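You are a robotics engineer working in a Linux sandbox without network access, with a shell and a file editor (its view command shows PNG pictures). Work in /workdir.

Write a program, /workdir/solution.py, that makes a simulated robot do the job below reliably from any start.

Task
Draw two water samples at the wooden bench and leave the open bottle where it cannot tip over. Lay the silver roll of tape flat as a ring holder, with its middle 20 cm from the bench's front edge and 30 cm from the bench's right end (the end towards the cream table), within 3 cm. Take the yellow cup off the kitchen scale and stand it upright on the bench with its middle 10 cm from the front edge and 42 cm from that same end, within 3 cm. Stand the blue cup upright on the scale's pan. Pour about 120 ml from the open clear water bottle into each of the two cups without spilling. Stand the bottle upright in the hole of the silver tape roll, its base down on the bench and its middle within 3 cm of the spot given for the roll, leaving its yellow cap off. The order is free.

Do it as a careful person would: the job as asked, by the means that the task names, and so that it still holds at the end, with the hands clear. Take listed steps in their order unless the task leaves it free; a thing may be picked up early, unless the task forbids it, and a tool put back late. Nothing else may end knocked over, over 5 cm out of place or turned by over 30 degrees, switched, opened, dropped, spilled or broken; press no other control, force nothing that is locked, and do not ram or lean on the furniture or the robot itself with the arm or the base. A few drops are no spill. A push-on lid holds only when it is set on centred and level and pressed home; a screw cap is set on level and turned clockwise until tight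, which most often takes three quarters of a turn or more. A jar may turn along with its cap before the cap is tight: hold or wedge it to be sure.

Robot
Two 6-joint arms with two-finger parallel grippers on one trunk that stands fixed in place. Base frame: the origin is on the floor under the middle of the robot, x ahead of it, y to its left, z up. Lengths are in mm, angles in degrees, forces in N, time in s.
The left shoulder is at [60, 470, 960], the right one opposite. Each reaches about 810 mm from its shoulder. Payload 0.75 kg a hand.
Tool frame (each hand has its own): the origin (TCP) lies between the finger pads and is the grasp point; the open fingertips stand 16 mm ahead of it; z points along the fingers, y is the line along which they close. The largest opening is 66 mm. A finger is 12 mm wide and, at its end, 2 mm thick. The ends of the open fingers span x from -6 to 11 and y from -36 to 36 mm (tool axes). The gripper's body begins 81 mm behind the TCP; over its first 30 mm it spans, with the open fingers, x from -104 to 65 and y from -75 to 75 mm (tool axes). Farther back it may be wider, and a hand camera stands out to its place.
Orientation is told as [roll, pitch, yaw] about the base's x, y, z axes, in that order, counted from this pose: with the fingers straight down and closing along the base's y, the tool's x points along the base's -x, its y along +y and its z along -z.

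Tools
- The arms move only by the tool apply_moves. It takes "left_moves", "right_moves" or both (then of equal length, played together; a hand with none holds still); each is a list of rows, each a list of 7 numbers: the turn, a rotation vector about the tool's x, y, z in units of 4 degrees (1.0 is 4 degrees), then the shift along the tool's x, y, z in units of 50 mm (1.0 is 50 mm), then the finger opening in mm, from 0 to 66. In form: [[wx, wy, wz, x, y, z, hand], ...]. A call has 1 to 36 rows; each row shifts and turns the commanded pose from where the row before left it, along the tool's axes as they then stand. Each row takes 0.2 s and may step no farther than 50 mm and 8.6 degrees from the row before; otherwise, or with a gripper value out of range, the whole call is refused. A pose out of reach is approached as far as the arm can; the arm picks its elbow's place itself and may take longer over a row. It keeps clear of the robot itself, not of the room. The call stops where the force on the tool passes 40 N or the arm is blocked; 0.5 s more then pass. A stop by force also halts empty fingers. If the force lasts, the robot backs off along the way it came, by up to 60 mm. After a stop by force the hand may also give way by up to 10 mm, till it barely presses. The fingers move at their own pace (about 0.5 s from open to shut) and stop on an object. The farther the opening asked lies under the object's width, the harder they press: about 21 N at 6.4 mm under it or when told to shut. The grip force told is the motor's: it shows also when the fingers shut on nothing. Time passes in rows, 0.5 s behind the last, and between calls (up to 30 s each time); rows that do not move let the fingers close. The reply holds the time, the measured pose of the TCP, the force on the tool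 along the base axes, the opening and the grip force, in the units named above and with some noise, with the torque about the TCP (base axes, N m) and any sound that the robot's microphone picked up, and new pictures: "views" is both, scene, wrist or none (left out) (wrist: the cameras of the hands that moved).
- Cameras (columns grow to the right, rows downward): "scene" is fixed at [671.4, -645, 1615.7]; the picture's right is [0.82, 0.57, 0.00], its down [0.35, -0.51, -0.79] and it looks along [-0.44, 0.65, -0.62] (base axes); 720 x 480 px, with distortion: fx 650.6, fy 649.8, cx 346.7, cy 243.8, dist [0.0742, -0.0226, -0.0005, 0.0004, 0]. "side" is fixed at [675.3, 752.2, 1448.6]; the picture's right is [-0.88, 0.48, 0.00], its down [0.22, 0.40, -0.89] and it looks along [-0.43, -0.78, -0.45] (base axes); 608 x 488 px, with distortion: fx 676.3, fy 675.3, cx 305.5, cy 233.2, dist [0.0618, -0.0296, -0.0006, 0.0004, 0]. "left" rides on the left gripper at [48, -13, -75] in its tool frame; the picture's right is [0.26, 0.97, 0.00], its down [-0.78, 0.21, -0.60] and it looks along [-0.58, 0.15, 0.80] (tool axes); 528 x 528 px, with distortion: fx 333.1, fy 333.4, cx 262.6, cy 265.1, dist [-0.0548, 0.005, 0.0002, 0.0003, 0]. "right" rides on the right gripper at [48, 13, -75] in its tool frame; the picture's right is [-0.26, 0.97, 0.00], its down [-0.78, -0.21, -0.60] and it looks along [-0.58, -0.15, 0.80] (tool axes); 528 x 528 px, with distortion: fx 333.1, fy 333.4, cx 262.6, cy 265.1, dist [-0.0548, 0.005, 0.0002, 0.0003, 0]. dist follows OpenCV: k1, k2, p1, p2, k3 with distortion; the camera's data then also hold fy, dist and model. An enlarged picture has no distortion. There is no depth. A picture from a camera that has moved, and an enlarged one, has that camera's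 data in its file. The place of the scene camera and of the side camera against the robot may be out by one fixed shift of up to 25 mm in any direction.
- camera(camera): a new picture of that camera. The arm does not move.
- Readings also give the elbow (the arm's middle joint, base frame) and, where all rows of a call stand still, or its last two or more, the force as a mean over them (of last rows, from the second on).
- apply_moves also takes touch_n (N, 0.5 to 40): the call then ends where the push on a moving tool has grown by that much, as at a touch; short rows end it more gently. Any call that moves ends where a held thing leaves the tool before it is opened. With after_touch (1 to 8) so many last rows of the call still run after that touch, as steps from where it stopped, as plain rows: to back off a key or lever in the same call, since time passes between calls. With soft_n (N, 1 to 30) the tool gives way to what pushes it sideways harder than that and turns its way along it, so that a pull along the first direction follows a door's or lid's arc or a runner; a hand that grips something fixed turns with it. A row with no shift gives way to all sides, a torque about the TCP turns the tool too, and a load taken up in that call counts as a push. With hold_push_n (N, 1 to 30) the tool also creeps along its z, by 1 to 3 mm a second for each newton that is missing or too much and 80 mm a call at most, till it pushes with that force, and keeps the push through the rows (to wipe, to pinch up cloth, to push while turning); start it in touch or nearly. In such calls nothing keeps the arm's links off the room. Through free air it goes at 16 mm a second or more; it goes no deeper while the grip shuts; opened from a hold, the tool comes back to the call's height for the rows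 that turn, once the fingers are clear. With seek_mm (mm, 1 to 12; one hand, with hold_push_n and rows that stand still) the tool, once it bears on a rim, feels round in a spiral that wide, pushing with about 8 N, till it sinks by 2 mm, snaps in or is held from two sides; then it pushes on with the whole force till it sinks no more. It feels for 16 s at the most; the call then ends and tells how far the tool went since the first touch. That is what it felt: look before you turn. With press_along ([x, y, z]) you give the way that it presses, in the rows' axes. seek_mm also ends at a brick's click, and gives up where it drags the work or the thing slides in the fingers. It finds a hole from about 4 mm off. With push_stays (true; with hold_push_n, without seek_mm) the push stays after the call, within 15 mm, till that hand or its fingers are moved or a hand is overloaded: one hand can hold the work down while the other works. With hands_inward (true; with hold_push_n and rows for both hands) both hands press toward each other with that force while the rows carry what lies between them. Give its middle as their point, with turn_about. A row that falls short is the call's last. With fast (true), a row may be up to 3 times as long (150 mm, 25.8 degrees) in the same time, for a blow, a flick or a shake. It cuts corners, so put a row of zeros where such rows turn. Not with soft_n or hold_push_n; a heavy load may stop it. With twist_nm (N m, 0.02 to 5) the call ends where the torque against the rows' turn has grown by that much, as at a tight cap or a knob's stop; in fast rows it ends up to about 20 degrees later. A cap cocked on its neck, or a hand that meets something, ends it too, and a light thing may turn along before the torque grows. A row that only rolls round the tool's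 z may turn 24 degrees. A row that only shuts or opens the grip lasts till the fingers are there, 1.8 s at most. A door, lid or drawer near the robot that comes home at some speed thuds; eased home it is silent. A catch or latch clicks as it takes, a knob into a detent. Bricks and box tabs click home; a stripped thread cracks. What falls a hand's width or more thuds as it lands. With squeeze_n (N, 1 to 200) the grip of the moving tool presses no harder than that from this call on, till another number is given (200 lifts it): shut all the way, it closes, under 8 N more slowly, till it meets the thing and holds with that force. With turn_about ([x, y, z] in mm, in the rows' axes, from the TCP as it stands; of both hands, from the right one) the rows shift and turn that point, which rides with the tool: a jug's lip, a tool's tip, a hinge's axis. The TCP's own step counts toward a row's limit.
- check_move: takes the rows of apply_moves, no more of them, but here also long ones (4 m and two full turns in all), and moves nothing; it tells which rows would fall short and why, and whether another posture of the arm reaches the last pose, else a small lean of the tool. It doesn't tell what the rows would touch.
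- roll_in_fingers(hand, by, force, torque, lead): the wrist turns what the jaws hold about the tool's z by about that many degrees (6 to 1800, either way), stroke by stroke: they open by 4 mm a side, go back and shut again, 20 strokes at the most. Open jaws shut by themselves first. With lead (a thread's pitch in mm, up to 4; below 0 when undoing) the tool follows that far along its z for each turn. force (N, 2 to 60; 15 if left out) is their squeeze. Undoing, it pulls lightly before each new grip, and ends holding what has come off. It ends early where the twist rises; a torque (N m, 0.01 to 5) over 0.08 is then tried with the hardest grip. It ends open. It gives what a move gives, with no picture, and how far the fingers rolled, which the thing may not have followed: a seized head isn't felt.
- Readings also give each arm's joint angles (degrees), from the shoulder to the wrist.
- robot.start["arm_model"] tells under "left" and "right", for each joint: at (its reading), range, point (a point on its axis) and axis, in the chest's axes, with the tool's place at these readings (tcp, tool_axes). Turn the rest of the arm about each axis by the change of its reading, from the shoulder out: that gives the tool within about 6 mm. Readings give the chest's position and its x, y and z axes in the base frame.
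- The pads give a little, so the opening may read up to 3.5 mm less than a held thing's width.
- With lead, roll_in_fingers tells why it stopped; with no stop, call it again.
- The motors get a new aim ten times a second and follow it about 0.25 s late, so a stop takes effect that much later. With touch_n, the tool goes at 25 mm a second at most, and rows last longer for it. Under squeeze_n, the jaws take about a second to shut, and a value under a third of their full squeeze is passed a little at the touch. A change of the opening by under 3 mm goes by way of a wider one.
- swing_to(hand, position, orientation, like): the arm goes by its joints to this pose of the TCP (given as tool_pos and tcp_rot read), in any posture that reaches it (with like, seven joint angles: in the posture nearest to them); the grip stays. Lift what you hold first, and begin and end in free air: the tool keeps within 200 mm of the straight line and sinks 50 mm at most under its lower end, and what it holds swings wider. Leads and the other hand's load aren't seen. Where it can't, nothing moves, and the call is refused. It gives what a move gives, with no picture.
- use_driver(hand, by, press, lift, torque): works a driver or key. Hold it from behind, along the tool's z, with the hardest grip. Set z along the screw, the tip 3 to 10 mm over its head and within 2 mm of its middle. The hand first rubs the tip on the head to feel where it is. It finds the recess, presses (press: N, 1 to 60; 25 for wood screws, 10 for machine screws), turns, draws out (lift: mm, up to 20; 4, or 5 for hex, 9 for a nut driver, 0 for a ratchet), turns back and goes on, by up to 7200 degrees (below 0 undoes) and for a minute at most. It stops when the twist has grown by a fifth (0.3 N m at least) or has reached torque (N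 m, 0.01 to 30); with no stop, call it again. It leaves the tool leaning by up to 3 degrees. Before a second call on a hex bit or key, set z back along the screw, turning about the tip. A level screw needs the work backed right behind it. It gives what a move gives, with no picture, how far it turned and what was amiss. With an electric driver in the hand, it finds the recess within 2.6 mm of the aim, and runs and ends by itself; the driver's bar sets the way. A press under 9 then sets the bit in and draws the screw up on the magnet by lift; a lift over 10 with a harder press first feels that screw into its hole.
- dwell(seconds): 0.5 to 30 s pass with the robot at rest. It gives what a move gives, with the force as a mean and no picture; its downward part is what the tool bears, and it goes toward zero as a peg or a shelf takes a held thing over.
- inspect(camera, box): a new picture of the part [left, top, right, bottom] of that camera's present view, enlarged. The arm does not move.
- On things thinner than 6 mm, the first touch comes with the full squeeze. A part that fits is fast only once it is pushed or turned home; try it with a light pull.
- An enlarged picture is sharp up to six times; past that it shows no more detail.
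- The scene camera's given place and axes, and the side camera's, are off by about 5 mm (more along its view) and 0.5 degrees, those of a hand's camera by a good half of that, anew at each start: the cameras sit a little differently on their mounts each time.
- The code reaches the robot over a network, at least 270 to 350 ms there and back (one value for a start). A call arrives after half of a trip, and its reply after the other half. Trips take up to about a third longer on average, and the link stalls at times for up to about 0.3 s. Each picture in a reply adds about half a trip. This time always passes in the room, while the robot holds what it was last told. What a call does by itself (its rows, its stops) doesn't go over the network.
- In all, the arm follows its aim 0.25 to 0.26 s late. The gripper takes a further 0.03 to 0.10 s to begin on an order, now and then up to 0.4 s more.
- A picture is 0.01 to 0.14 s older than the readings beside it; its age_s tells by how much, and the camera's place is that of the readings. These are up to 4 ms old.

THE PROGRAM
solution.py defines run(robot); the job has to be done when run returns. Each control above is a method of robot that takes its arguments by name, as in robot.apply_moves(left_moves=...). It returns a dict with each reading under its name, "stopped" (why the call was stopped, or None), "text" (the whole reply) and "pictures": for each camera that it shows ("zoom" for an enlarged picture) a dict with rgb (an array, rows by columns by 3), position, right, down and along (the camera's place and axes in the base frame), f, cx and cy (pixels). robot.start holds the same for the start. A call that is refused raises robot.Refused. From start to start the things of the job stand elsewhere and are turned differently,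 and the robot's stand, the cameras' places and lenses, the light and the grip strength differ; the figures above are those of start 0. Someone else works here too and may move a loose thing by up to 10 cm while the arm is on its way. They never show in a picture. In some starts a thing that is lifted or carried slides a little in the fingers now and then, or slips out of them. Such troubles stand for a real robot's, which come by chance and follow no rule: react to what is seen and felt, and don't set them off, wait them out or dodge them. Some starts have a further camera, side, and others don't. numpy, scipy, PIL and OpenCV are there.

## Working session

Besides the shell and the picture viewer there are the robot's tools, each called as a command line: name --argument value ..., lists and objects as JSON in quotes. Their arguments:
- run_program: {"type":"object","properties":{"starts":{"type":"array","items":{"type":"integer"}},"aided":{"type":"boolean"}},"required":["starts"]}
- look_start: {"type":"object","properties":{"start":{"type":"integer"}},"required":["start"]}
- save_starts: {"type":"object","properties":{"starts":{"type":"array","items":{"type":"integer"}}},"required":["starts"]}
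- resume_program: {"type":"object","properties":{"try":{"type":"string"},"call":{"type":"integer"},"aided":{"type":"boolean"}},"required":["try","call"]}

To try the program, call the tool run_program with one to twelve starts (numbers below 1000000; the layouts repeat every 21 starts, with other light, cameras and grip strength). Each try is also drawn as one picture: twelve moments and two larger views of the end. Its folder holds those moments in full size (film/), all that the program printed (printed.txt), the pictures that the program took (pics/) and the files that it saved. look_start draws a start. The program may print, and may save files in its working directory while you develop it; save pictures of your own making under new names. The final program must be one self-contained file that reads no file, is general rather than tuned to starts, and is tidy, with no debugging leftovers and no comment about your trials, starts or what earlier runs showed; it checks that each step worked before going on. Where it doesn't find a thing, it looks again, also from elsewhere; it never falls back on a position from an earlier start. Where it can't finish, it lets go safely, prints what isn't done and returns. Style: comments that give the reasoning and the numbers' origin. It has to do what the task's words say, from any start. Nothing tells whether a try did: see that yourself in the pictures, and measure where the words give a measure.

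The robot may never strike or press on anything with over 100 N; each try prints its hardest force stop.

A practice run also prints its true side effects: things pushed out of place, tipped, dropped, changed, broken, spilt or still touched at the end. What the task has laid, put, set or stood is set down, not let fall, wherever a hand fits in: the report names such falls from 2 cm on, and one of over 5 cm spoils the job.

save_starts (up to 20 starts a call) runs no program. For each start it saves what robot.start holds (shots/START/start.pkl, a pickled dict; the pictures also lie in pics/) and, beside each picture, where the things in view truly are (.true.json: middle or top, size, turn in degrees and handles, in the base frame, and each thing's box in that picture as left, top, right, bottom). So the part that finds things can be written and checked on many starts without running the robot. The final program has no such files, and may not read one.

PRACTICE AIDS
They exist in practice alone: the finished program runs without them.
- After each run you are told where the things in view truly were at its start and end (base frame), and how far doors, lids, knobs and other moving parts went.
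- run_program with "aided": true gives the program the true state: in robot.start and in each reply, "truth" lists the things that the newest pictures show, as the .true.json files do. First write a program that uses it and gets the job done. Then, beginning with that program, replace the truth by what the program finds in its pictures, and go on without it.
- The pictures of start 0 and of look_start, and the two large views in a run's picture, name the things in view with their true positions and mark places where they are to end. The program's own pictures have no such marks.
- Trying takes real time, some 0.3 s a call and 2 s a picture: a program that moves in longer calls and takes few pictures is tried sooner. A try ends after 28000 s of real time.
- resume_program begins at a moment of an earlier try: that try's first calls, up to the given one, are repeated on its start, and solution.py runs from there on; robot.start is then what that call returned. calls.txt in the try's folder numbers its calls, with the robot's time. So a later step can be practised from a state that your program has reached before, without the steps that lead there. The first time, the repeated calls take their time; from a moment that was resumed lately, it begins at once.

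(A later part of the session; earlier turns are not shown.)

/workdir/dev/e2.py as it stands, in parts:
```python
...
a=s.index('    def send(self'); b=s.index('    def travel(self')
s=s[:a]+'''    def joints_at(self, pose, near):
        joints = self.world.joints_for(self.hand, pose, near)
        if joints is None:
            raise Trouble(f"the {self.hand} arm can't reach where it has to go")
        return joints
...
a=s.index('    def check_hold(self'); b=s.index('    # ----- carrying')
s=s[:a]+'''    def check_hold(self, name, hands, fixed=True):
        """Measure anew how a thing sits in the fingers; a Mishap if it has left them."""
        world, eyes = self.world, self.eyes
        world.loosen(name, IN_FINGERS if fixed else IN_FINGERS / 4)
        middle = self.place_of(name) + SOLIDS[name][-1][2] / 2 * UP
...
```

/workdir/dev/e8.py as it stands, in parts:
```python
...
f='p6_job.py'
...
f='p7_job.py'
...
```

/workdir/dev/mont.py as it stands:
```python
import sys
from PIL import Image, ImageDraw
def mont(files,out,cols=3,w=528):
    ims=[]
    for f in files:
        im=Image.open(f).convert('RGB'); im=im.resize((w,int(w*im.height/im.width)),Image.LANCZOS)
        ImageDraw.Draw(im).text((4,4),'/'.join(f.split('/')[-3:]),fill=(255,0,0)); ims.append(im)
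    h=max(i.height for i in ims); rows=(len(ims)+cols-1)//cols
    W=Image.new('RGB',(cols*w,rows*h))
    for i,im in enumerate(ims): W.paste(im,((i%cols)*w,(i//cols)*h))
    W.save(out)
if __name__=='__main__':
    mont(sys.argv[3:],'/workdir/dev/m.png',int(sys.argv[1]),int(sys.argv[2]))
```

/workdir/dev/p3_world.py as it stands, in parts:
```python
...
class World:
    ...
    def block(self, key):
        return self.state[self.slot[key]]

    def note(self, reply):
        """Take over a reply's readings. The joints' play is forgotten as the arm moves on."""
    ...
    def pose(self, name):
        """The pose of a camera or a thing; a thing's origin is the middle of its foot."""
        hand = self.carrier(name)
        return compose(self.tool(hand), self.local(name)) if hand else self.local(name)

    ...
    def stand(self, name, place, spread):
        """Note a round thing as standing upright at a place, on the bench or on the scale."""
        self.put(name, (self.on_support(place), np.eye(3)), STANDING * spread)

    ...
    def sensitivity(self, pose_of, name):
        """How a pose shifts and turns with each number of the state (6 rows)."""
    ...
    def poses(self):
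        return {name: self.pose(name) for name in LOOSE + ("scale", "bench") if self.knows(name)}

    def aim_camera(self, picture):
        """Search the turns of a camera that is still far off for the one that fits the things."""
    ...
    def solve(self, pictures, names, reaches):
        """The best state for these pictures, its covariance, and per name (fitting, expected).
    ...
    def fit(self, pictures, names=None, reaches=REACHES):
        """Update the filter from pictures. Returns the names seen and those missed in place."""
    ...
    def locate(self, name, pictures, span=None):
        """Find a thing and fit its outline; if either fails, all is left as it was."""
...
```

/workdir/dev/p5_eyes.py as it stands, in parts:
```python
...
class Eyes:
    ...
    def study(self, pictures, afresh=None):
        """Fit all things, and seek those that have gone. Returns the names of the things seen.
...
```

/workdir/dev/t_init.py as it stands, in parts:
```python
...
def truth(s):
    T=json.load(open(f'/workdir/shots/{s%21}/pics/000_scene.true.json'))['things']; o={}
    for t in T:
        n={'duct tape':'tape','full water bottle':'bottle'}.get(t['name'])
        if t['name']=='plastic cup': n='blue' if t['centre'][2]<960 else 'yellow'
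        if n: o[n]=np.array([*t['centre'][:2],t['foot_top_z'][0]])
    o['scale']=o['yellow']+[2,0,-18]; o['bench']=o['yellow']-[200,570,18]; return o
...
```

View /workdir/dev/m.png

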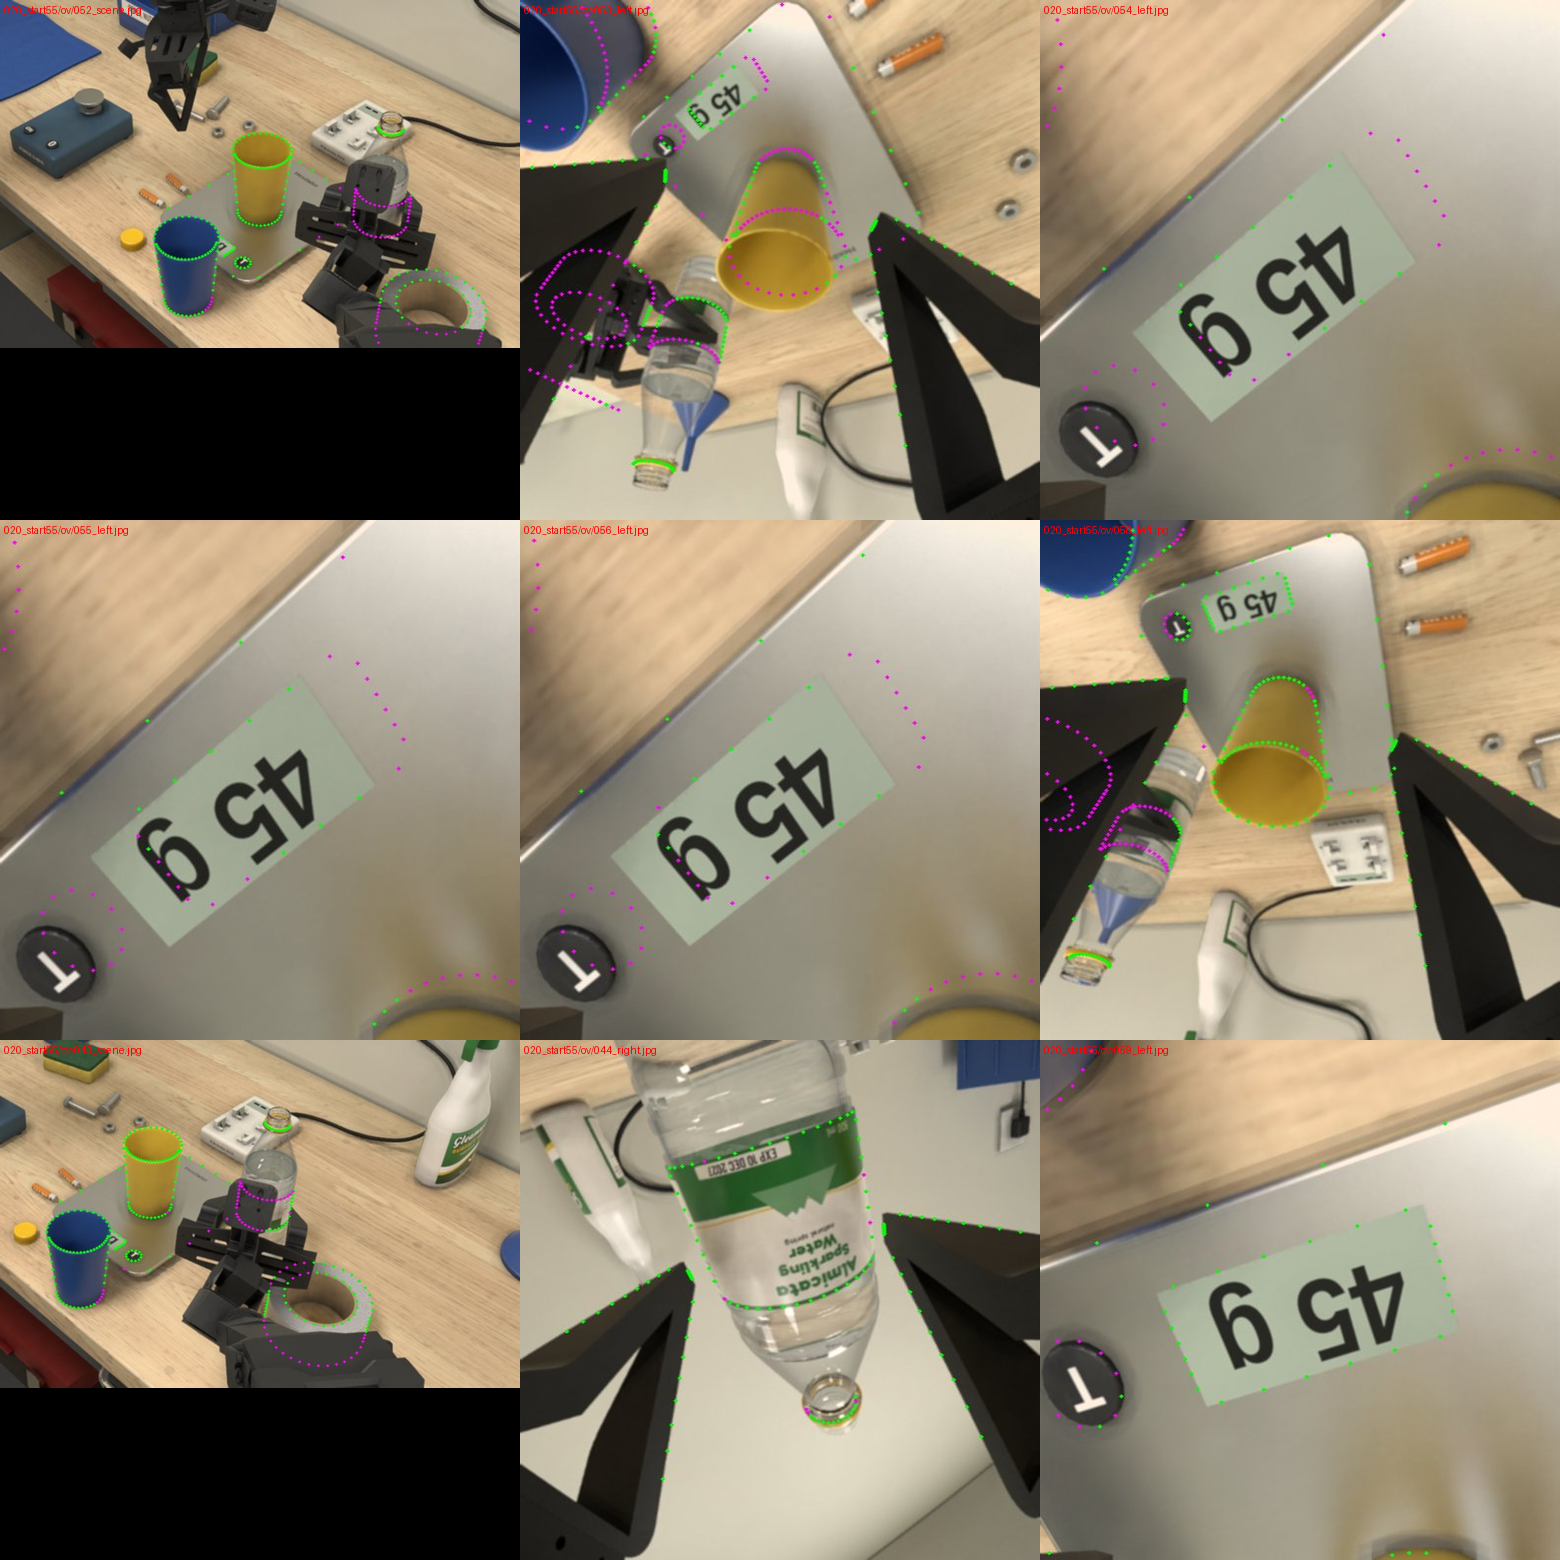

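```bash
cd /workdir; python3 dev/mont.py 3 520 runs/020_start66/ov/10[0129]_*.jpg runs/020_start66/ov/11[0167]_*.jpg runs/020_start66/ov/094_*.jpg; sed -n 1,32p runs/020_start66/log.txt | cut -c1-200
```

```text
  0     0s >> survey
  0     0s   fit [left] seen fingers  
  0     0s   fit [right] seen fingers  
  0     0s   search yellow 0.67 [466.  63. 918.]
  0     0s   fit [scene] seen yellow yellow=[464.4  63.5 918. ] 
  0     0s   search scale 0.35 [462.4  61.5 900. ]
  0     0s   fit [scene] seen scale scale=[464.1  60.  900. ] 
  0     0s   search blue 0.63 [307.  33. 900.]
  0     0s   fit [scene] seen blue blue=[303.2  31.6 900. ] 
  0     0s   search tape 0.89 [ 337. -201.  900.]
  0     0s   fit [scene] seen tape tape=[ 336.1 -200.9  900. ] 
  1    10s   swing right [ 330. -330. 1190.]y45d88 err[ 0.6  2.  -2.2] 0.3deg q[ 27  -7  72   1 113 -18] F18
  2    10s   fit [right] seen tape,yellow  
  2    10s   search bottle 0.51 [496. -66. 900.]
  2    10s   fit [right] seen bottle bottle=[497.  -66.6 900. ] 
  3    18s   swing left [ 340.  270. 1190.]y-45d88 err[ 1.  -1.4 -3.4] 0.7deg q[ 36   1  62   0 114 -10] F19
  4    18s   fit [left] seen yellow,blue,bottle  
  6    30s   swing right [ 360. -380. 1190.]y-120d88 err[ 0.1  1.6 -2. ] 0.6deg q[ 17  -3  68  -3 116 139] F12
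  7    30s   fit [right] seen   
  7    30s   search bench 0.43 [ 250. -500.  900.]
  7    30s   fit [right] seen bench bench=[ 248.9 -497.4  900. ] 
  7    30s >> put tape [bench,[200.00,300.00]]
  7    30s >> release right
  7    30s >> straddle tape [ 449.6 -197.8  900. ]
  7    30s   plan_pinch -> [-1,88,47.15]
  9    44s   move right [ 356. -221. 1026.]y47d88 err[-1.4 -1.1 -3.8] 0.8deg q[40  4 92 -1 82 -5] F6
 11    44s   fit [right,scene] seen yellow,blue,bottle,scale  
 11    44s   search tape 0.75 [ 323.2 -188.7  900. ]
 11    44s   fit [right,scene] seen tape tape=[ 324.4 -187.1  900. ] 
 12    50s   move right [ 360. -219.  976.]y47d88 err[-0.7  0.1 -1.1] 0.2deg q[40  6 99  0 73 -5] F8
 14    50s   fit [right,scene] seen yellow,blue,bottle,scale  
 14    50s   search tape 0.71 [ 324.5 -187.2  900. ]
```

View /workdir/dev/m.png

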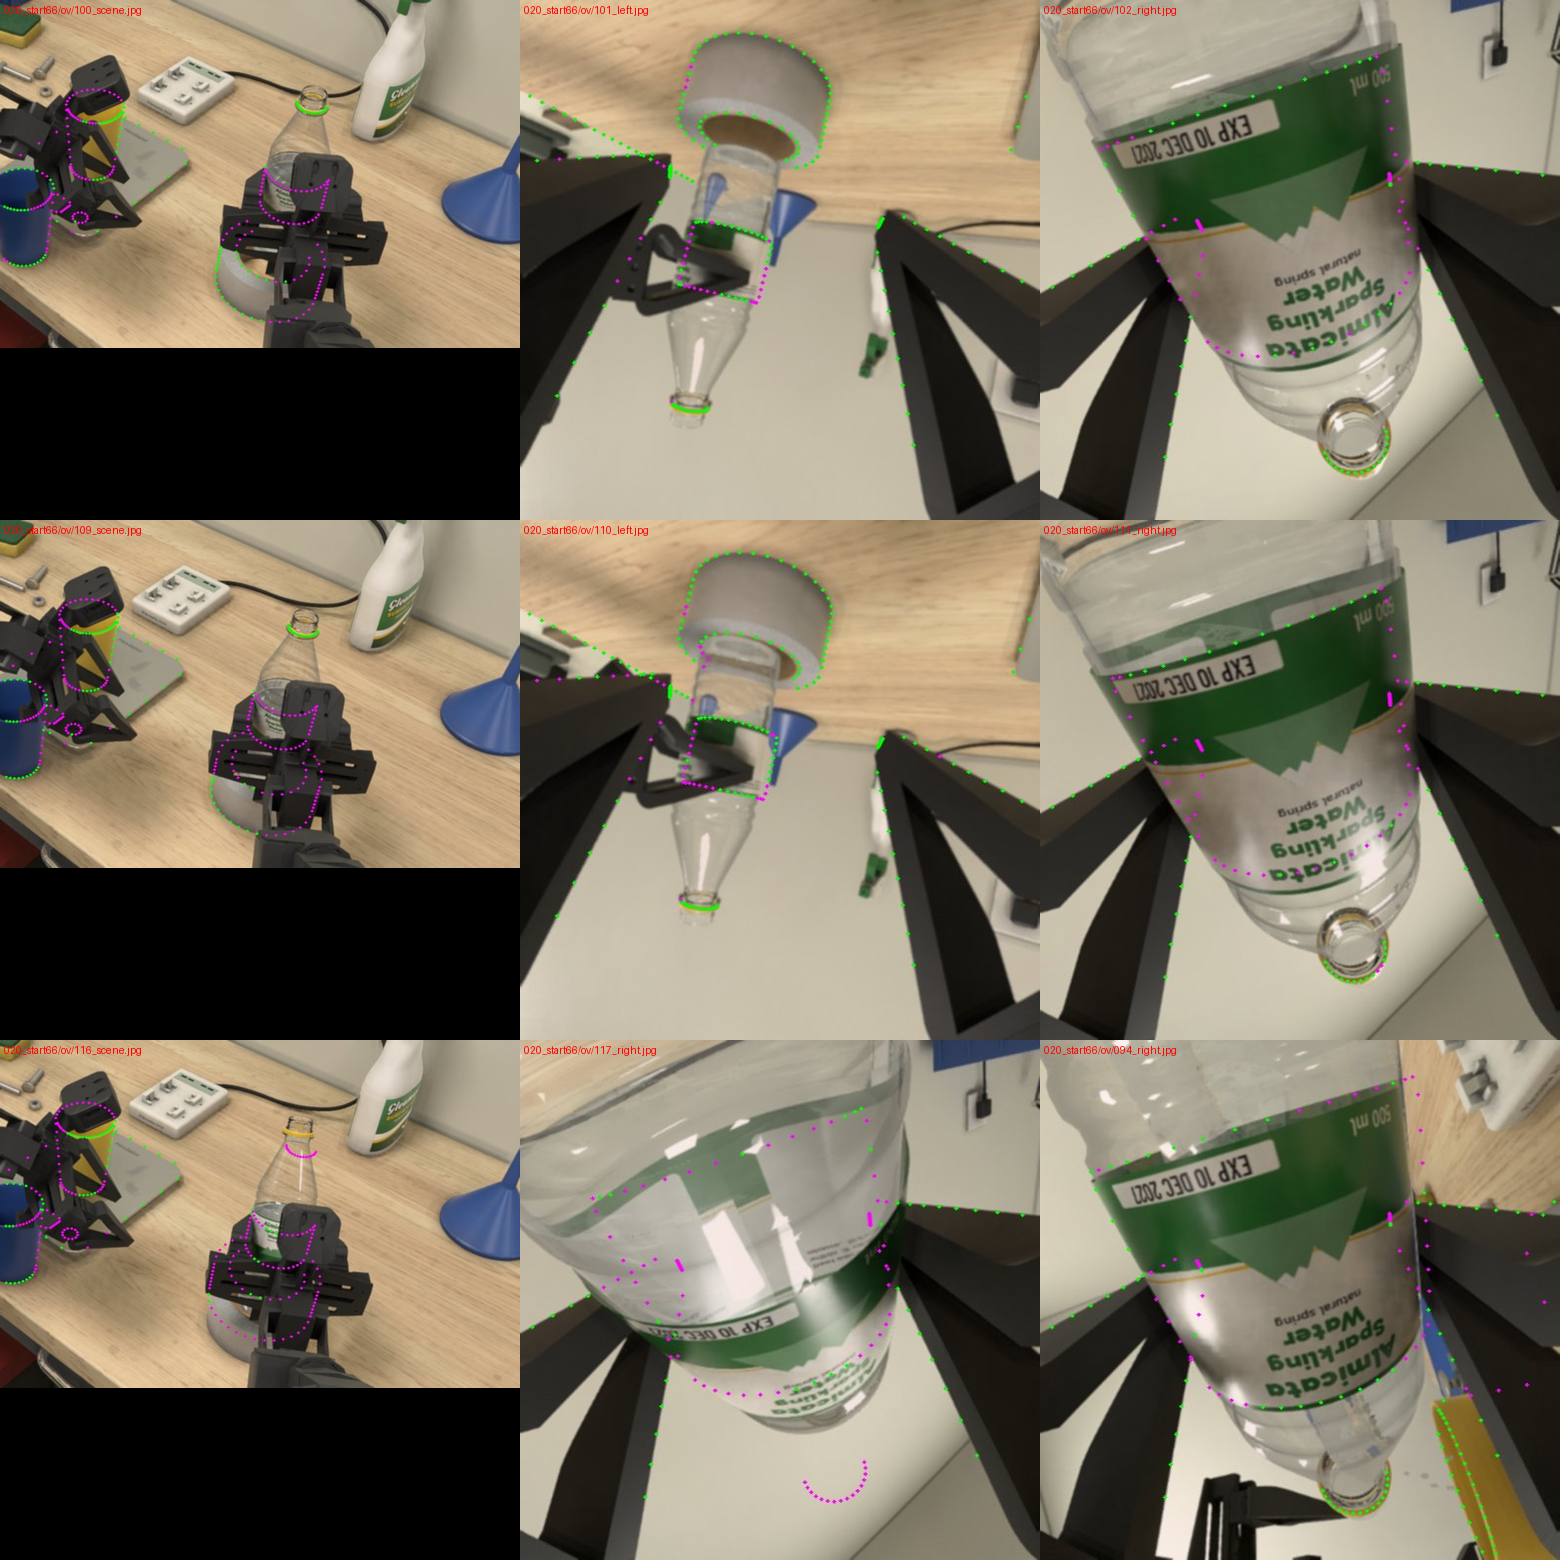

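```bash
cd /workdir; python3 dev/mont.py 3 520 runs/020_start55/ov/00[0247]_[lrs]*.jpg runs/020_start54/ov/00[247]_*.jpg; cd dev; cat grab.py t_hold.py bench_survey.py lreplay.py dbg.py; nproc; free -g; df -h /workdir | tail -1
```

```text
"""grab.py SOURCE RUN...: replay with the run's own source and save (world, pictures) at each check_hold of a cup -> dev/grab/"""
import sys,os,pickle,re,shutil
from multiprocessing import Pool
def one(name):
    s=open(sys.argv[1]).read().replace("def _pack(r):",f"DEV.update(replay='/workdir/runs/{name}/calls.pkl',upto=10**6,draw=False)\ndef _pack(r):")
    out=f'/workdir/dev/rp/{name}'; shutil.rmtree(out,True); os.makedirs(out); g={}; exec(compile(s,'src','exec'),g)
    R=g['Rec']; ga=R.__getattr__
    def lenient(self,name):
        call=ga(self,name)
        def c(**kw):
            while self.n+1<len(self.old):
                o=self.old[self.n+1]
                if name=='apply_moves':
                    if o[0]=='apply_moves' and set(o[1])==set(kw): self.last=call(**kw)
                    return self.last
                if o[0]!='apply_moves': break
                self.n+=1; self.last=o[2]; g['JOB'].world.note(o[2])
            return call(**kw)
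        return c
    R.__getattr__=lenient
    H=g['Handler']; f=H.check_hold
    def check_hold(self,n,hands=None):
        take=self.eyes.take
        def t(*a,**k):
            p=take(*a,**k); self.eyes.take=take
            if n in('yellow','blue'):
                w={k:v for k,v in vars(self.world).items() if k!='linkage'}
                pickle.dump((n,w,[dict(vars(x),rgb=x.rgb.astype('float16'),maps={}) for x in p]),open(f'/workdir/dev/grab/{name}_{g["REC"].n:03d}.pkl','wb'))
            return p
        self.eyes.take=t
        return f(self,n,hands)
    H.check_hold=check_hold; g['run'](None,out)
if __name__=='__main__':
    os.makedirs('/workdir/dev/grab',exist_ok=True)
    with Pool(2) as p: p.map(one,sys.argv[2:],1)
import sys,glob,pickle,build,os
exec(build.source()); np.set_printoptions(precision=1,suppress=True,linewidth=200)
if os.environ.get('PATCH'): exec(open(os.environ['PATCH']).read())
exec(open('dbg.py').read())
st=pickle.load(open('/workdir/shots/0/start.pkl','rb'))
for f in sorted(glob.glob('grab/*.pkl')):
    n,wv,ps=pickle.load(open(f,'rb')); w=World(st); vars(w).update(wv); pics=[]
    for v in ps: p=Picture.__new__(Picture); vars(p).update(v,rgb=v['rgb'].astype('float32')); pics.append(p)
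    pics=pics[:1]; a00=wv['anchor'][n]; base=w.local(n); out=[f[9:-4],n[:2]]; keep=copy.deepcopy((w.state,w.cov)); ref=None
    for dz in (0,-5,-11,-17):
        w.state,w.cov=copy.deepcopy(keep); a0=a00
        w.anchor=dict(w.anchor); w.anchor[n]=shifted(a0,-dz*w.tool('left')[1][2]); how='n'   # believe it higher than it is
        w.let_slide(n,pics)
        if n not in w.fit(pics,[n])[0]:
            w.loosen(n,3*IN_FINGERS); how='w'
            if n not in w.fit(pics,[n],(30,20,12,8,5,3,3))[0]: how='FAIL'
        t=w.solve(pics,[n],(3,))[2].get(n,(0,0)); z=w.pose(n)[0]; ref=z if ref is None else ref
        out+=[f'| {how} {t[0]:.0f}/{t[1]:.0f} l{lean(w.pose(n)[1]):.0f}', f'{z[2]:.0f}' if dz==0 else f'{z[2]-ref[2]:+.0f}']
        if dz==0: cv2.imwrite('/tmp/h_'+f[9:-4]+'.jpg',overlay(w,pics[0],[n]))
    print(*out)
#!/usr/bin/env python3
"""bench_survey.py [side] PATTERN...: replay the survey of recorded runs, then test the left and right calibration on later pictures"""
import sys,glob,pickle,json,os,time,build
from multiprocessing import Pool
exec(build.source()); exec('def truth'+open('t_init.py').read().split('def truth')[1].split("if __name__")[0])
if os.environ.get('PATCH'): exec(open(os.environ['PATCH']).read())
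np.set_printoptions(precision=1,suppress=True,linewidth=200)
def unpack(r):
    r=dict(r); r['pictures']={c:dict(d,rgb=cv2.imdecode(np.frombuffer(d['rgb'],np.uint8),1)) for c,d in r['pictures'].items()}; return r
def load(p,n=75):
    o=[];f=open(p,'rb')
    while len(o)<n:
        try:o.append(pickle.load(f))
        except EOFError:break
    return o
SIDE='side' in sys.argv
def one(d):
    L=load(d+'/calls.pkl'); s=int(d.split('start')[1]); T=truth(s); st=unpack(L[0][2]); t0=time.process_time()
    if not SIDE: st['pictures'].pop('side',None)
    class Bot:
        start=st; i=0
        def camera(b,camera):
            while True:
                b.i+=1; n,kw,r=L[b.i]
                if 'left_joint angles' in r: J.world.note(r)
                if n=='camera':
                    if kw['camera']!=camera: raise Trouble('diverged')
                    return unpack(r)
    bot=Bot(); J=Job(bot); Arm.swing=lambda *a:None; w=J.world; log=[]
    _solve=w.solve
    try: J.survey()
    except Trouble as e: return f'{d[-11:]} TROUBLE {e}'
    cpu=time.process_time()-t0
    out=[d.split('/')[-1].ljust(11),'err',*(f'{n[:2]}{norm((w.pose(n)[0]-T[n])[:2]):2.0f}' for n in WANTED)]
    # how far the left camera is off the things at its next look, with the things held at the truth's relative places
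    for n,kw,r in L[bot.i+1:]:
        if 'left_joint angles' in r: w.note(r)
        if n=='camera' and kw['camera']=='left':
            pic=w.picture('left',unpack(r)['pictures']['left']); names=['yellow','blue','scale']
            state,cov,tally=w.solve([pic],names,(12,8,5,3,3)); before=w.pose('left'); dx=state-w.state
            ok=np.diag(w.cov)>0; chi=dx[ok]@np.linalg.solve(w.cov[ok][:,ok],dx[ok]); w.state=state
            out+=['| next',*(f'{n[:2]}{a/max(b,1):.2f}' for n,(a,b) in tally.items()),f'chi{chi:.0f}']; break
    out+=[f'cpu{cpu:.0f}',*map(str,getattr(w,'dbg',[]))]
    return ' '.join(out)
if __name__=='__main__':
    ds=[d for p in sys.argv[1:] if p!='side' for d in sorted(glob.glob('/workdir/runs/'+p))]
    with Pool(2) as p:
        for l in p.imap(one,ds): print(l,flush=True)
#!/usr/bin/env python3
"""lreplay.py RUN [UPTO]: lenient replay of the present code (moves need not match) -> dev/rp/RUN/ ; env PATCH"""
import sys,os,build,shutil
def replay(name,upto=10**6,draw=True):
    s=build.dev(f"DEV.update(replay='/workdir/runs/{name}/calls.pkl',upto={upto},draw={draw})")
    if os.environ.get('SUB'): s=s.replace(*os.environ['SUB'].split('=>'))
    out=f'/workdir/dev/rp/{name}'; shutil.rmtree(out,True); os.makedirs(out); open(out+'/src.py','w').write(s)
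    g={}; exec(compile(s,out+'/src.py','exec'),g); g['ASTRAY']=1e9,1e9
    R=g['Rec']; ga=R.__getattr__; M=('apply_moves','swing_to')
    hand=lambda kw:kw.get('hand') or list(kw)[0][:-6]
    def lenient(self,name):
        def c(**kw):
            while self.n+1<len(self.old):
                o=self.old[self.n+1]
                if name in M:
                    if o[0] in M and hand(o[1])==hand(kw): self.last=ga(self,o[0])(**kw)
                    return self.last
                if o[0] not in M: break
                self.n+=1; self.last=o[2]; g['JOB'].world.note(o[2])
            return ga(self,name)(**kw)
        return c
    R.__getattr__=lenient
    g['run'](None,out); return g
if __name__=='__main__': replay(sys.argv[1],int(sys.argv[2]) if len(sys.argv)>2 else 10**6)
def overlay(w,pic,names=None,scale=1):
    img=np.clip(pic.rgb,0,255).astype(np.uint8)[...,::-1].copy()
    if scale!=1: img=cv2.resize(img,None,fx=scale,fy=scale,interpolation=cv2.INTER_CUBIC)
    eye,poses=w.pose(pic.camera),w.poses()
    marks=[(n,m) for n in (names or poses) for m in w.outline(n,poses[n],eye[0])]
    if pic.camera in HANDS: marks+=[('fingers',m) for m in finger_outline(w.tool(pic.camera),w.opening[pic.camera])]
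    for n,m in marks:
        px,nr=m.seen_from(pic,eye)
        ok=pic.contains(px)
        if n!='fingers': ok&=w.unhidden(n,eye[0],m.points,poses)
        if not ok.any(): continue
        off,f=pic.trace(m,px[ok],nr[ok],3)
        for p,g in zip(px[ok],f):
            cv2.circle(img,tuple(int(round(((v+.5)*scale-.5)*16)) for v in p),22,(0,255,0) if g else (255,0,255),-1,cv2.LINE_AA,4)
    return img
2
               total        used        free      shared  buff/cache   available
Mem:               3           0           3           0           0           3
Swap:              0           0           0
/dev/vda        252G  7.1G   75G   9% /
```

View /workdir/dev/m.png

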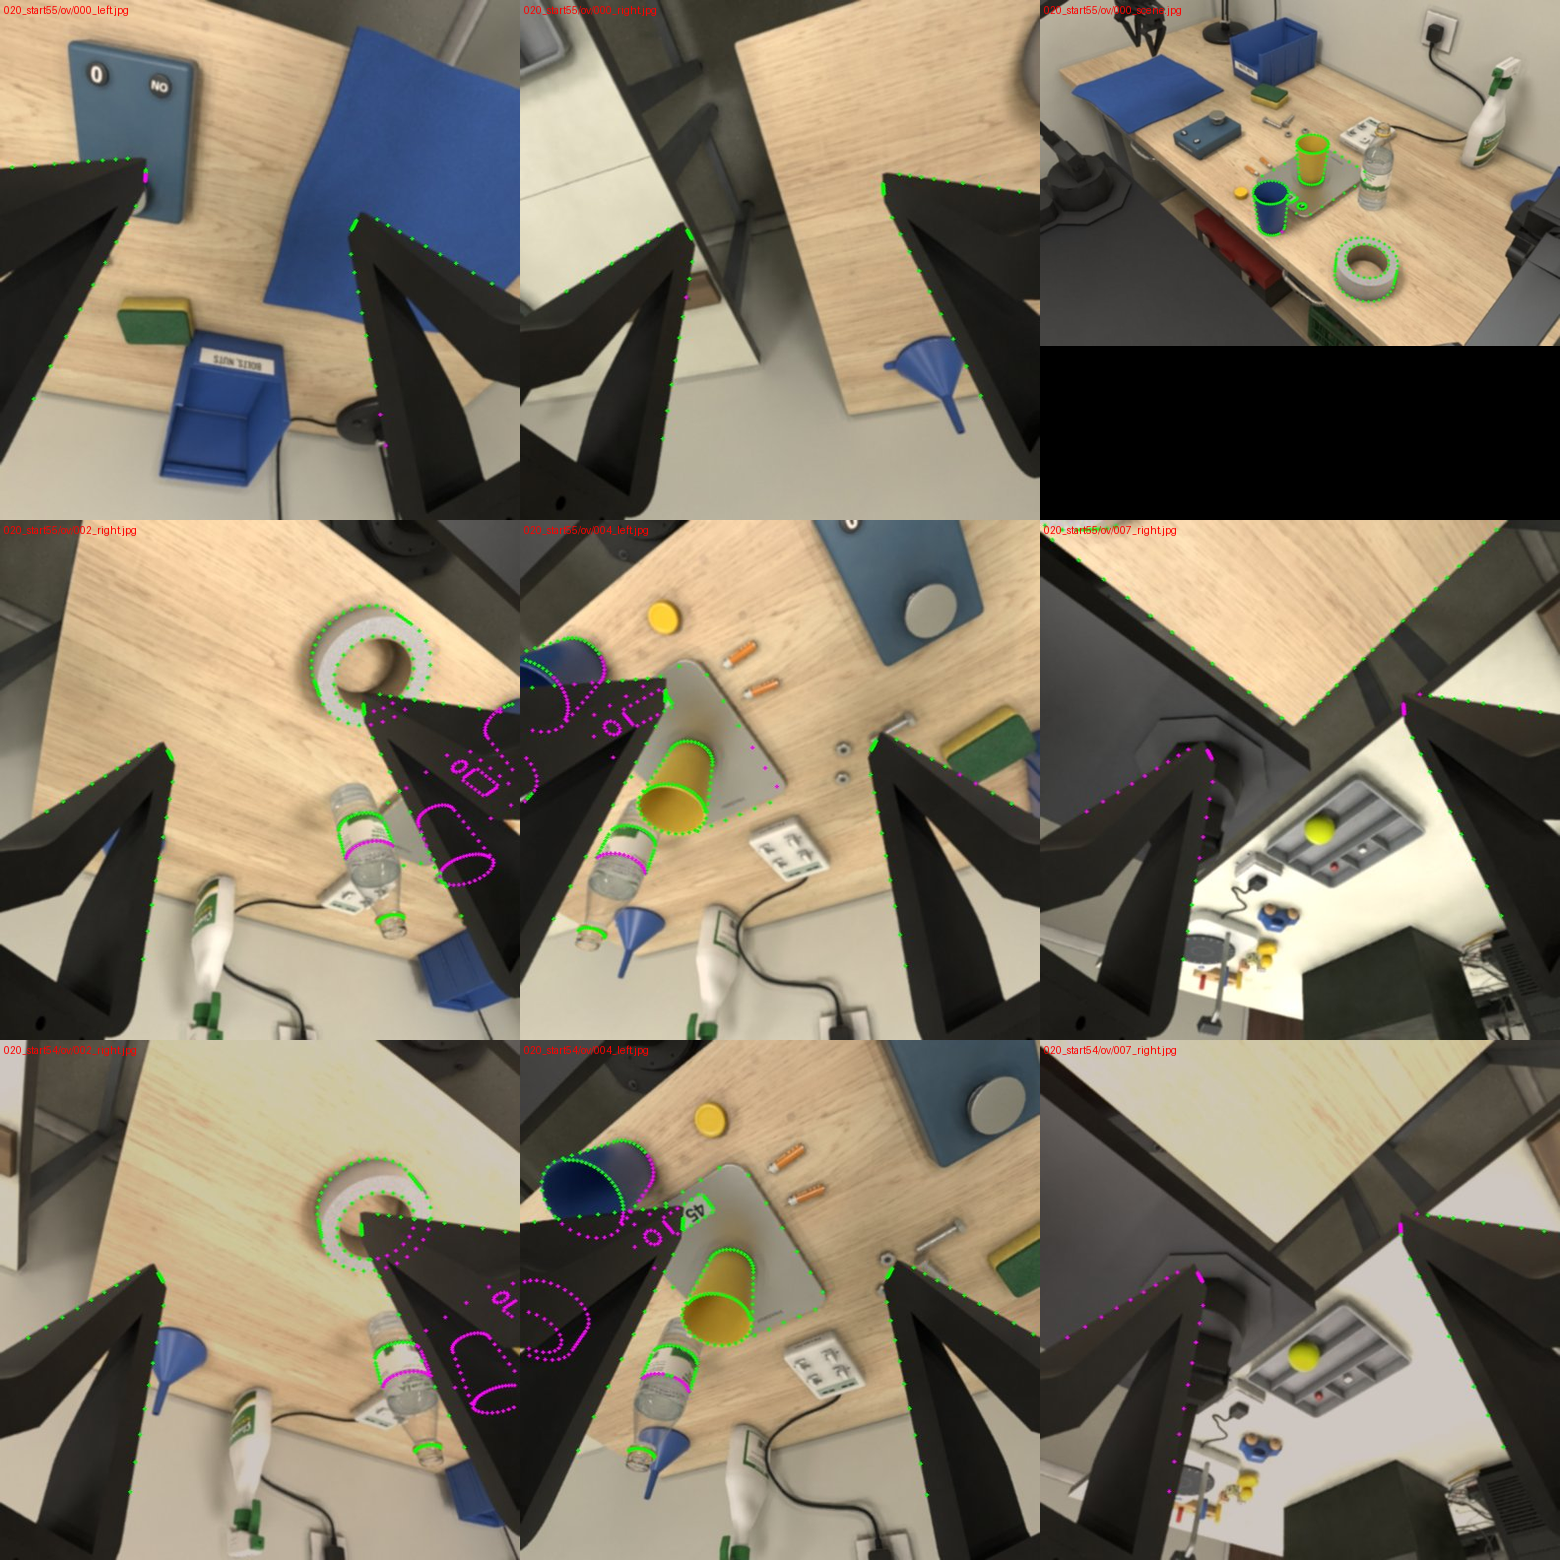

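```bash
cd /workdir/dev; cat > snap.py <<'E'
"""snap(run, n): lenient replay of the present code up to the first study/fit at or after call n; returns (g, job, pictures)"""
import sys,os,build,shutil
class Got(BaseException): pass
def snap(name,n,method='study',src=None):
    s=src or build.dev(f"DEV.update(replay='/workdir/runs/{name}/calls.pkl',upto={n+8},draw=False)")
    out=f'/tmp/snap_{name}'; os.makedirs(out,exist_ok=True)
    g={}; exec(compile(s,'src','exec'),g); g['ASTRAY']=1e9,1e9
    R=g['Rec']; ga=R.__getattr__; M=('apply_moves','swing_to')
    hand=lambda kw:kw.get('hand') or list(kw)[0][:-6]
    def lenient(self,name):
        def c(**kw):
            while self.n+1<len(self.old):
                o=self.old[self.n+1]
                if name in M:
                    if o[0] in M and hand(o[1])==hand(kw): self.last=ga(self,o[0])(**kw)
                    return self.last
                if o[0] not in M: break
                self.n+=1; self.last=o[2]; g['JOB'].world.note(o[2])
            return ga(self,name)(**kw)
        return c
    R.__getattr__=lenient
    E=g['Eyes']; f=E.take
    def take(self,*a,**k):
        p=f(self,*a,**k)
        if g['REC'].n>=n: g['PICS']=p; raise Got
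        return p
    E.take=take
    try: g['run'](None,out)
    except Got: pass
    E.take=f
    return g,g['JOB'],g['PICS']
E
cat > t1.py <<'E'
from snap import *
import numpy as np, copy, cv2
g,J,P=snap('020_start55',53); w=J.world
np.set_printoptions(precision=2,suppress=True,linewidth=200)
rows=w.sensitivity(w.pose,'left'); print('cam sd',np.sqrt(np.diag(rows@w.cov@rows.T)))
print('off',w.block(('left','offsets')),np.sqrt(np.diag(w.cov))[w.slot['left','offsets']])
print('aim',w.aim_camera(P[0]))
for pics,names,re in (([P[0]],['yellow','blue','scale'],g['REACHES']),([P[0]],['yellow','blue','scale'],g['FAR_REACHES']),(P,['tape','blue','scale','bottle'],g['REACHES']),(P,['tape','blue','scale','bottle'],g['FAR_REACHES']),(P,['tape','blue','scale','bottle','yellow'],g['REACHES'])):
    b=w.pose('left'); s0=w.state.copy()
    st,cov,t=w.solve(pics,names,re); dx=st-s0; ok=np.diag(w.cov)>0; chi=dx[ok]@np.linalg.solve(w.cov[ok][:,ok],dx[ok])
    w.state=st; a=w.pose('left'); print(len(pics),re,t,'chi',round(chi),a[0]-b[0],g['turn_between'](b[1],a[1]),w.block(('left','offsets'))); w.state=s0
E
time python3 t1.py; tail -2 ../runs/020_start55/log.txt
```

```text
cam sd [3.81 2.76 1.91 0.32 0.29 0.35]
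off [ 1.77  1.98 -5.34 -1.61  5.8   3.32] [0.57 0.77 1.09 0.34 0.65 0.67]
aim None
1 (12, 8, 5, 3, 3) {'yellow': array([11., 48.]), 'blue': array([ 8., 17.]), 'scale': array([28., 46.])} chi 6 [0.21 4.06 1.22] [-0.09 -0.19  0.25] [ 1.44  1.16 -4.2  -1.54  5.3   3.14]
1 (30, 20, 12, 8, 5, 3, 3) {'yellow': array([42., 48.]), 'blue': array([ 5., 14.]), 'scale': array([43., 50.])} chi 49 [ 7.69  8.85 -7.04] [-0.46  0.73  0.17] [ 0.1   1.35 -3.34 -0.4   4.15  1.83]
2 (12, 8, 5, 3, 3) {'tape': array([25., 26.]), 'blue': array([57., 62.]), 'scale': array([58., 80.]), 'bottle': array([50., 57.])} chi 19 [0.97 0.09 0.74] [-0.12 -0.09  0.26] [ 1.66  2.04 -5.6  -1.59  5.94  3.36]
2 (30, 20, 12, 8, 5, 3, 3) {'tape': array([26., 27.]), 'blue': array([53., 58.]), 'scale': array([77., 82.]), 'bottle': array([54., 61.])} chi 46 [ 1.74 10.38 -1.49] [-0.13  0.13  0.1 ] [ 0.72  0.24 -2.24 -1.06  4.16  2.38]
2 (12, 8, 5, 3, 3) {'tape': array([25., 26.]), 'blue': array([52., 60.]), 'scale': array([60., 84.]), 'bottle': array([53., 59.]), 'yellow': array([59., 96.])} chi 14 [ 1.37  4.88 -0.18] [-0.2  -0.09  0.04] [ 1.23  1.15 -3.96 -1.38  5.    2.81]
285   660s left mount [-1.2  2.5  0.  -0.3  0.  -0. ] off [-0.3 -1.   1.3  0.8 -0.5  0.6] give [ 0.   0.1 -0.2  0.  -0.4 -0. ] base [-0.7  4.6 -0.6  0.1 -0.  -0. ]
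285   660s right mount [ 4.3 -0.4 -5.1  0.3  0.2  0.2] off [ 0.5 -1.7  1.1  0.3 -1.9  4.3] give [ 0.  -0.  -0.1 -0.2 -2.2  0. ] base [-0.2 -3.4  3.  -0.2 -0.1  0. ]
real	0m41.152s
user	0m50.566s
sys	0m0.974s
```

```bash
cd /workdir/dev; sed -n '/def truth/,/if __name__/p' t_init.py | head -20; cat > t1.py <<'E'
from snap import *
import numpy as np, copy, cv2, json, glob, pickle
exec('def truth'+open('t_init.py').read().split('def truth')[1].split("if __name__")[0])
g,J,P=snap('020_start55',4); w=J.world
np.set_printoptions(precision=2,suppress=True,linewidth=200)
T=truth(55)
def show():
    for n,p in w.poses().items(): print('  ',n,p[0]-T[n],np.sqrt(np.diag(w.cov))[w.slot[n]], round(g['heading'](p[1][:,0]),1))
    print('  scene',w.block('scene'),np.sqrt(np.diag(w.cov))[w.slot['scene']])
    for h in g['HANDS']: print('  ',h,w.block((h,'offsets')),np.sqrt(np.diag(w.cov))[w.slot[h,'offsets']])
show()
for names in (['yellow','blue','scale','bottle'],['yellow','blue','scale'],['yellow','blue'],['yellow','bottle'],['yellow']):
    s0=w.state.copy();c0=w.cov
    st,cov,t=w.solve(P,names,g['REACHES']); dx=st-s0; ok=np.diag(w.cov)>0; chi=dx[ok]@np.linalg.solve(w.cov[ok][:,ok],dx[ok])
    w.state=st; w.cov=cov; print(names,t,'chi',round(chi)); show(); cv2.imwrite(f'/tmp/a{len(names)}{names[-1]}.png',g['overlay'](w,P[0],scale=2)); w.state=s0; w.cov=c0
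E
time python3 t1.py
```

```text
def truth(s):
    T=json.load(open(f'/workdir/shots/{s%21}/pics/000_scene.true.json'))['things']; o={}
    for t in T:
        n={'duct tape':'tape','full water bottle':'bottle'}.get(t['name'])
        if t['name']=='plastic cup': n='blue' if t['centre'][2]<960 else 'yellow'
        if n: o[n]=np.array([*t['centre'][:2],t['foot_top_z'][0]])
    o['scale']=o['yellow']+[2,0,-18]; o['bench']=o['yellow']-[200,570,18]; return o
if __name__=='__main__':
   tape [-2.17  3.62  0.  ] [6.17 6.06 0.   0.   0.   0.  ] 0.0
   yellow [-0.  7.  0.] [6.87 6.45 0.   0.   0.   0.  ] 0.0
   blue [-1.93  5.23  0.  ] [6.62 6.17 0.   0.   0.   0.  ] 0.0
   bottle [-3.32 18.36  0.  ] [6.5  6.35 0.   0.   0.   0.  ] 0.0
   scale [1.27 1.89 0.  ] [6.81 6.44 0.   0.   0.   0.87] -2.7
  scene [ -0.83   4.89 -17.77  -0.29  -0.25   0.05] [6.55 6.74 3.43 0.24 0.23 0.38]
   left [ 0.  0.  0.  0.  0. -0.] [1.5  2.   2.   3.   2.5  2.99]
   right [ 0.02 -0.2  -0.45  0.31 -0.32 -0.75] [1.12 1.12 1.26 0.37 0.6  1.15]
['yellow', 'blue', 'scale', 'bottle'] {'yellow': array([44., 48.]), 'blue': array([14., 16.]), 'scale': array([17., 22.]), 'bottle': array([39., 64.])} chi 29
   tape [-13.02  15.33   0.  ] [4.73 4.83 0.   0.   0.   0.  ] 0.0
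   yellow [-12.01  19.53   0.  ] [4.82 4.99 0.   0.   0.   0.  ] 0.0
   blue [-13.15  17.53   0.  ] [4.78 4.84 0.   0.   0.   0.  ] 0.0
   bottle [-14.81  28.4    0.  ] [4.78 5.22 0.   0.   0.   0.  ] 0.0
   scale [-10.95  15.38   0.  ] [4.84 5.09 0.   0.   0.   0.74] -2.1
  scene [ -7.38  12.2  -16.47  -0.15  -0.04   0.36] [5.76 5.83 2.78 0.19 0.19 0.34]
   left [ 0.78  0.91 -3.88 -0.95  5.51  1.79] [0.92 0.99 1.31 0.37 0.71 1.07]
   right [ 2.51 -0.41 -0.24  0.39 -0.    1.73] [0.93 1.   1.16 0.37 0.59 0.97]
['yellow', 'blue', 'scale'] {'yellow': array([44., 48.]), 'blue': array([18., 18.]), 'scale': array([20., 22.])} chi 3
   tape [-2.47  2.46  0.  ] [4.97 5.09 0.   0.   0.   0.  ] 0.0
   yellow [-0.92  4.64  0.  ] [5.12 5.29 0.   0.   0.   0.  ] 0.0
   blue [-1.99  3.85  0.  ] [5.04 5.14 0.   0.   0.   0.  ] 0.0
   bottle [-3.74 17.26  0.  ] [5.03 5.42 0.   0.   0.   0.  ] 0.0
   scale [0.24 1.77 0.  ] [5.12 5.38 0.   0.   0.   0.72] -1.7
  scene [  0.88   5.98 -15.62  -0.4   -0.07  -0.03] [5.87 6.03 3.02 0.22 0.19 0.35]
   left [-0.31 -0.68 -0.22  0.5   0.79  0.87] [0.96 1.02 1.39 0.47 0.92 1.1 ]
   right [-0.12 -0.28 -0.38  0.29 -0.28 -0.94] [0.98 1.01 1.17 0.37 0.6  1.03]
['yellow', 'blue'] {'yellow': array([44., 48.]), 'blue': array([18., 18.])} chi 1
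   tape [-2.25  2.85  0.  ] [5.02 5.12 0.   0.   0.   0.  ] 0.0
   yellow [-0.55  5.46  0.  ] [5.21 5.32 0.   0.   0.   0.  ] 0.0
   blue [-1.87  4.32  0.  ] [5.11 5.16 0.   0.   0.   0.  ] 0.0
   bottle [-3.51 17.6   0.  ] [5.1  5.46 0.   0.   0.   0.  ] 0.0
   scale [1.01 0.74 0.  ] [5.22 5.43 0.   0.   0.   0.85] -2.6
  scene [  0.33   5.72 -16.33  -0.37  -0.14   0.  ] [5.9  6.06 3.06 0.22 0.2  0.35]
   left [-0.28 -0.76 -0.28  0.43  0.98  1.09] [0.96 1.03 1.4  0.47 0.95 1.1 ]
   right [-0.07 -0.22 -0.45  0.29 -0.28 -0.87] [0.99 1.01 1.17 0.37 0.6  1.04]
['yellow', 'bottle'] {'yellow': array([44., 48.]), 'bottle': array([40., 64.])} chi 21
   tape [-11.7   11.84   0.  ] [4.78 4.95 0.   0.   0.   0.  ] 0.0
   yellow [-8.84 18.5   0.  ] [4.93 5.02 0.   0.   0.   0.  ] 0.0
   blue [-12.18  14.32   0.  ] [4.81 4.94 0.   0.   0.   0.  ] 0.0
   bottle [-13.25  25.05   0.  ] [4.87 5.4  0.   0.   0.   0.  ] 0.0
   scale [-8.44 11.81  0.  ] [4.92 5.21 0.   0.   0.   0.85] -2.8
  scene [-11.32   4.47 -21.81   0.11  -0.5    0.47] [5.83 6.28 3.2  0.22 0.22 0.35]
   left [-0.15  0.66 -3.2  -0.9   4.42 -0.27] [0.96 1.   1.33 0.38 0.79 1.25]
   right [ 1.89 -0.68  0.07  0.39 -0.13  1.19] [0.94 1.   1.16 0.37 0.6  0.98]
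['yellow'] {'yellow': array([44., 48.])} chi 0
   tape [-2.14  2.8   0.  ] [5.73 5.55 0.   0.   0.   0.  ] 0.0
   yellow [0.05 6.1  0.  ] [6.32 5.87 0.   0.   0.   0.  ] 0.0
   blue [-1.86  4.4   0.  ] [6.09 5.66 0.   0.   0.   0.  ] 0.0
   bottle [-3.27 17.5   0.  ] [6.  5.8 0.  0.  0.  0. ] 0.0
   scale [1.33 1.02 0.  ] [6.27 5.88 0.   0.   0.   0.87] -2.7
  scene [ -0.83   4.29 -17.7   -0.29  -0.25   0.04] [6.31 6.52 3.42 0.24 0.23 0.37]
   left [-0.34 -0.74 -0.28  0.13  0.85  0.49] [1.05 1.05 1.48 0.5  1.1  2.4 ]
   right [-0.1  -0.25 -0.4   0.3  -0.31 -0.86] [1.03 1.09 1.23 0.37 0.6  1.08]
real	0m12.936s
user	0m13.990s
sys	0m0.659s
```

```bash
cd /workdir/dev; cat > t1.py <<'E'
from snap import *
import numpy as np, copy, cv2, json, glob, pickle
exec('def truth'+open('t_init.py').read().split('def truth')[1].split("if __name__")[0])
g,J,P=snap('020_start55',2); w=J.world
np.set_printoptions(precision=2,suppress=True,linewidth=200)
T=truth(55); print(T)
keep=copy.deepcopy((w.state,w.cov,w.slot,w.anchor))
J.eyes.study(P); w.locate('bottle',P); a=g['overlay'](w,P[0],['bottle'],scale=4)[1100:1760,1200:1760]
w.state,w.cov,w.slot,w.anchor=copy.deepcopy(keep)
for n in ('tape','bottle','yellow','blue'): w.stand(n,T[n],0.1)
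print(w.fit(P,['tape','bottle']),w.block(('right','offsets')), w.solve(P,['tape','bottle'],(3,))[2])
b=g['overlay'](w,P[0],['bottle'],scale=4)[1100:1760,1200:1760]
c=cv2.resize(np.clip(P[0].rgb,0,255).astype('uint8')[...,::-1],None,fx=4,fy=4,interpolation=cv2.INTER_CUBIC)[1100:1760,1200:1760]
cv2.imwrite('m.png',np.hstack([a,b,c]))
E
time python3 t1.py
```

```text
{'tape': array([ 330., -192.,  900.]), 'yellow': array([448.,  70., 918.]), 'blue': array([287.,  30., 900.]), 'bottle': array([501., -71., 900.]), 'scale': array([450.,  70., 900.]), 'bench': array([ 248., -500.,  900.])}
(['tape', 'bottle'], []) [ 0.78  0.85 -1.81 -0.58  1.25  2.34] {'tape': array([50., 65.]), 'bottle': array([39., 64.])}
real	0m9.583s
user	0m9.913s
sys	0m0.583s
```

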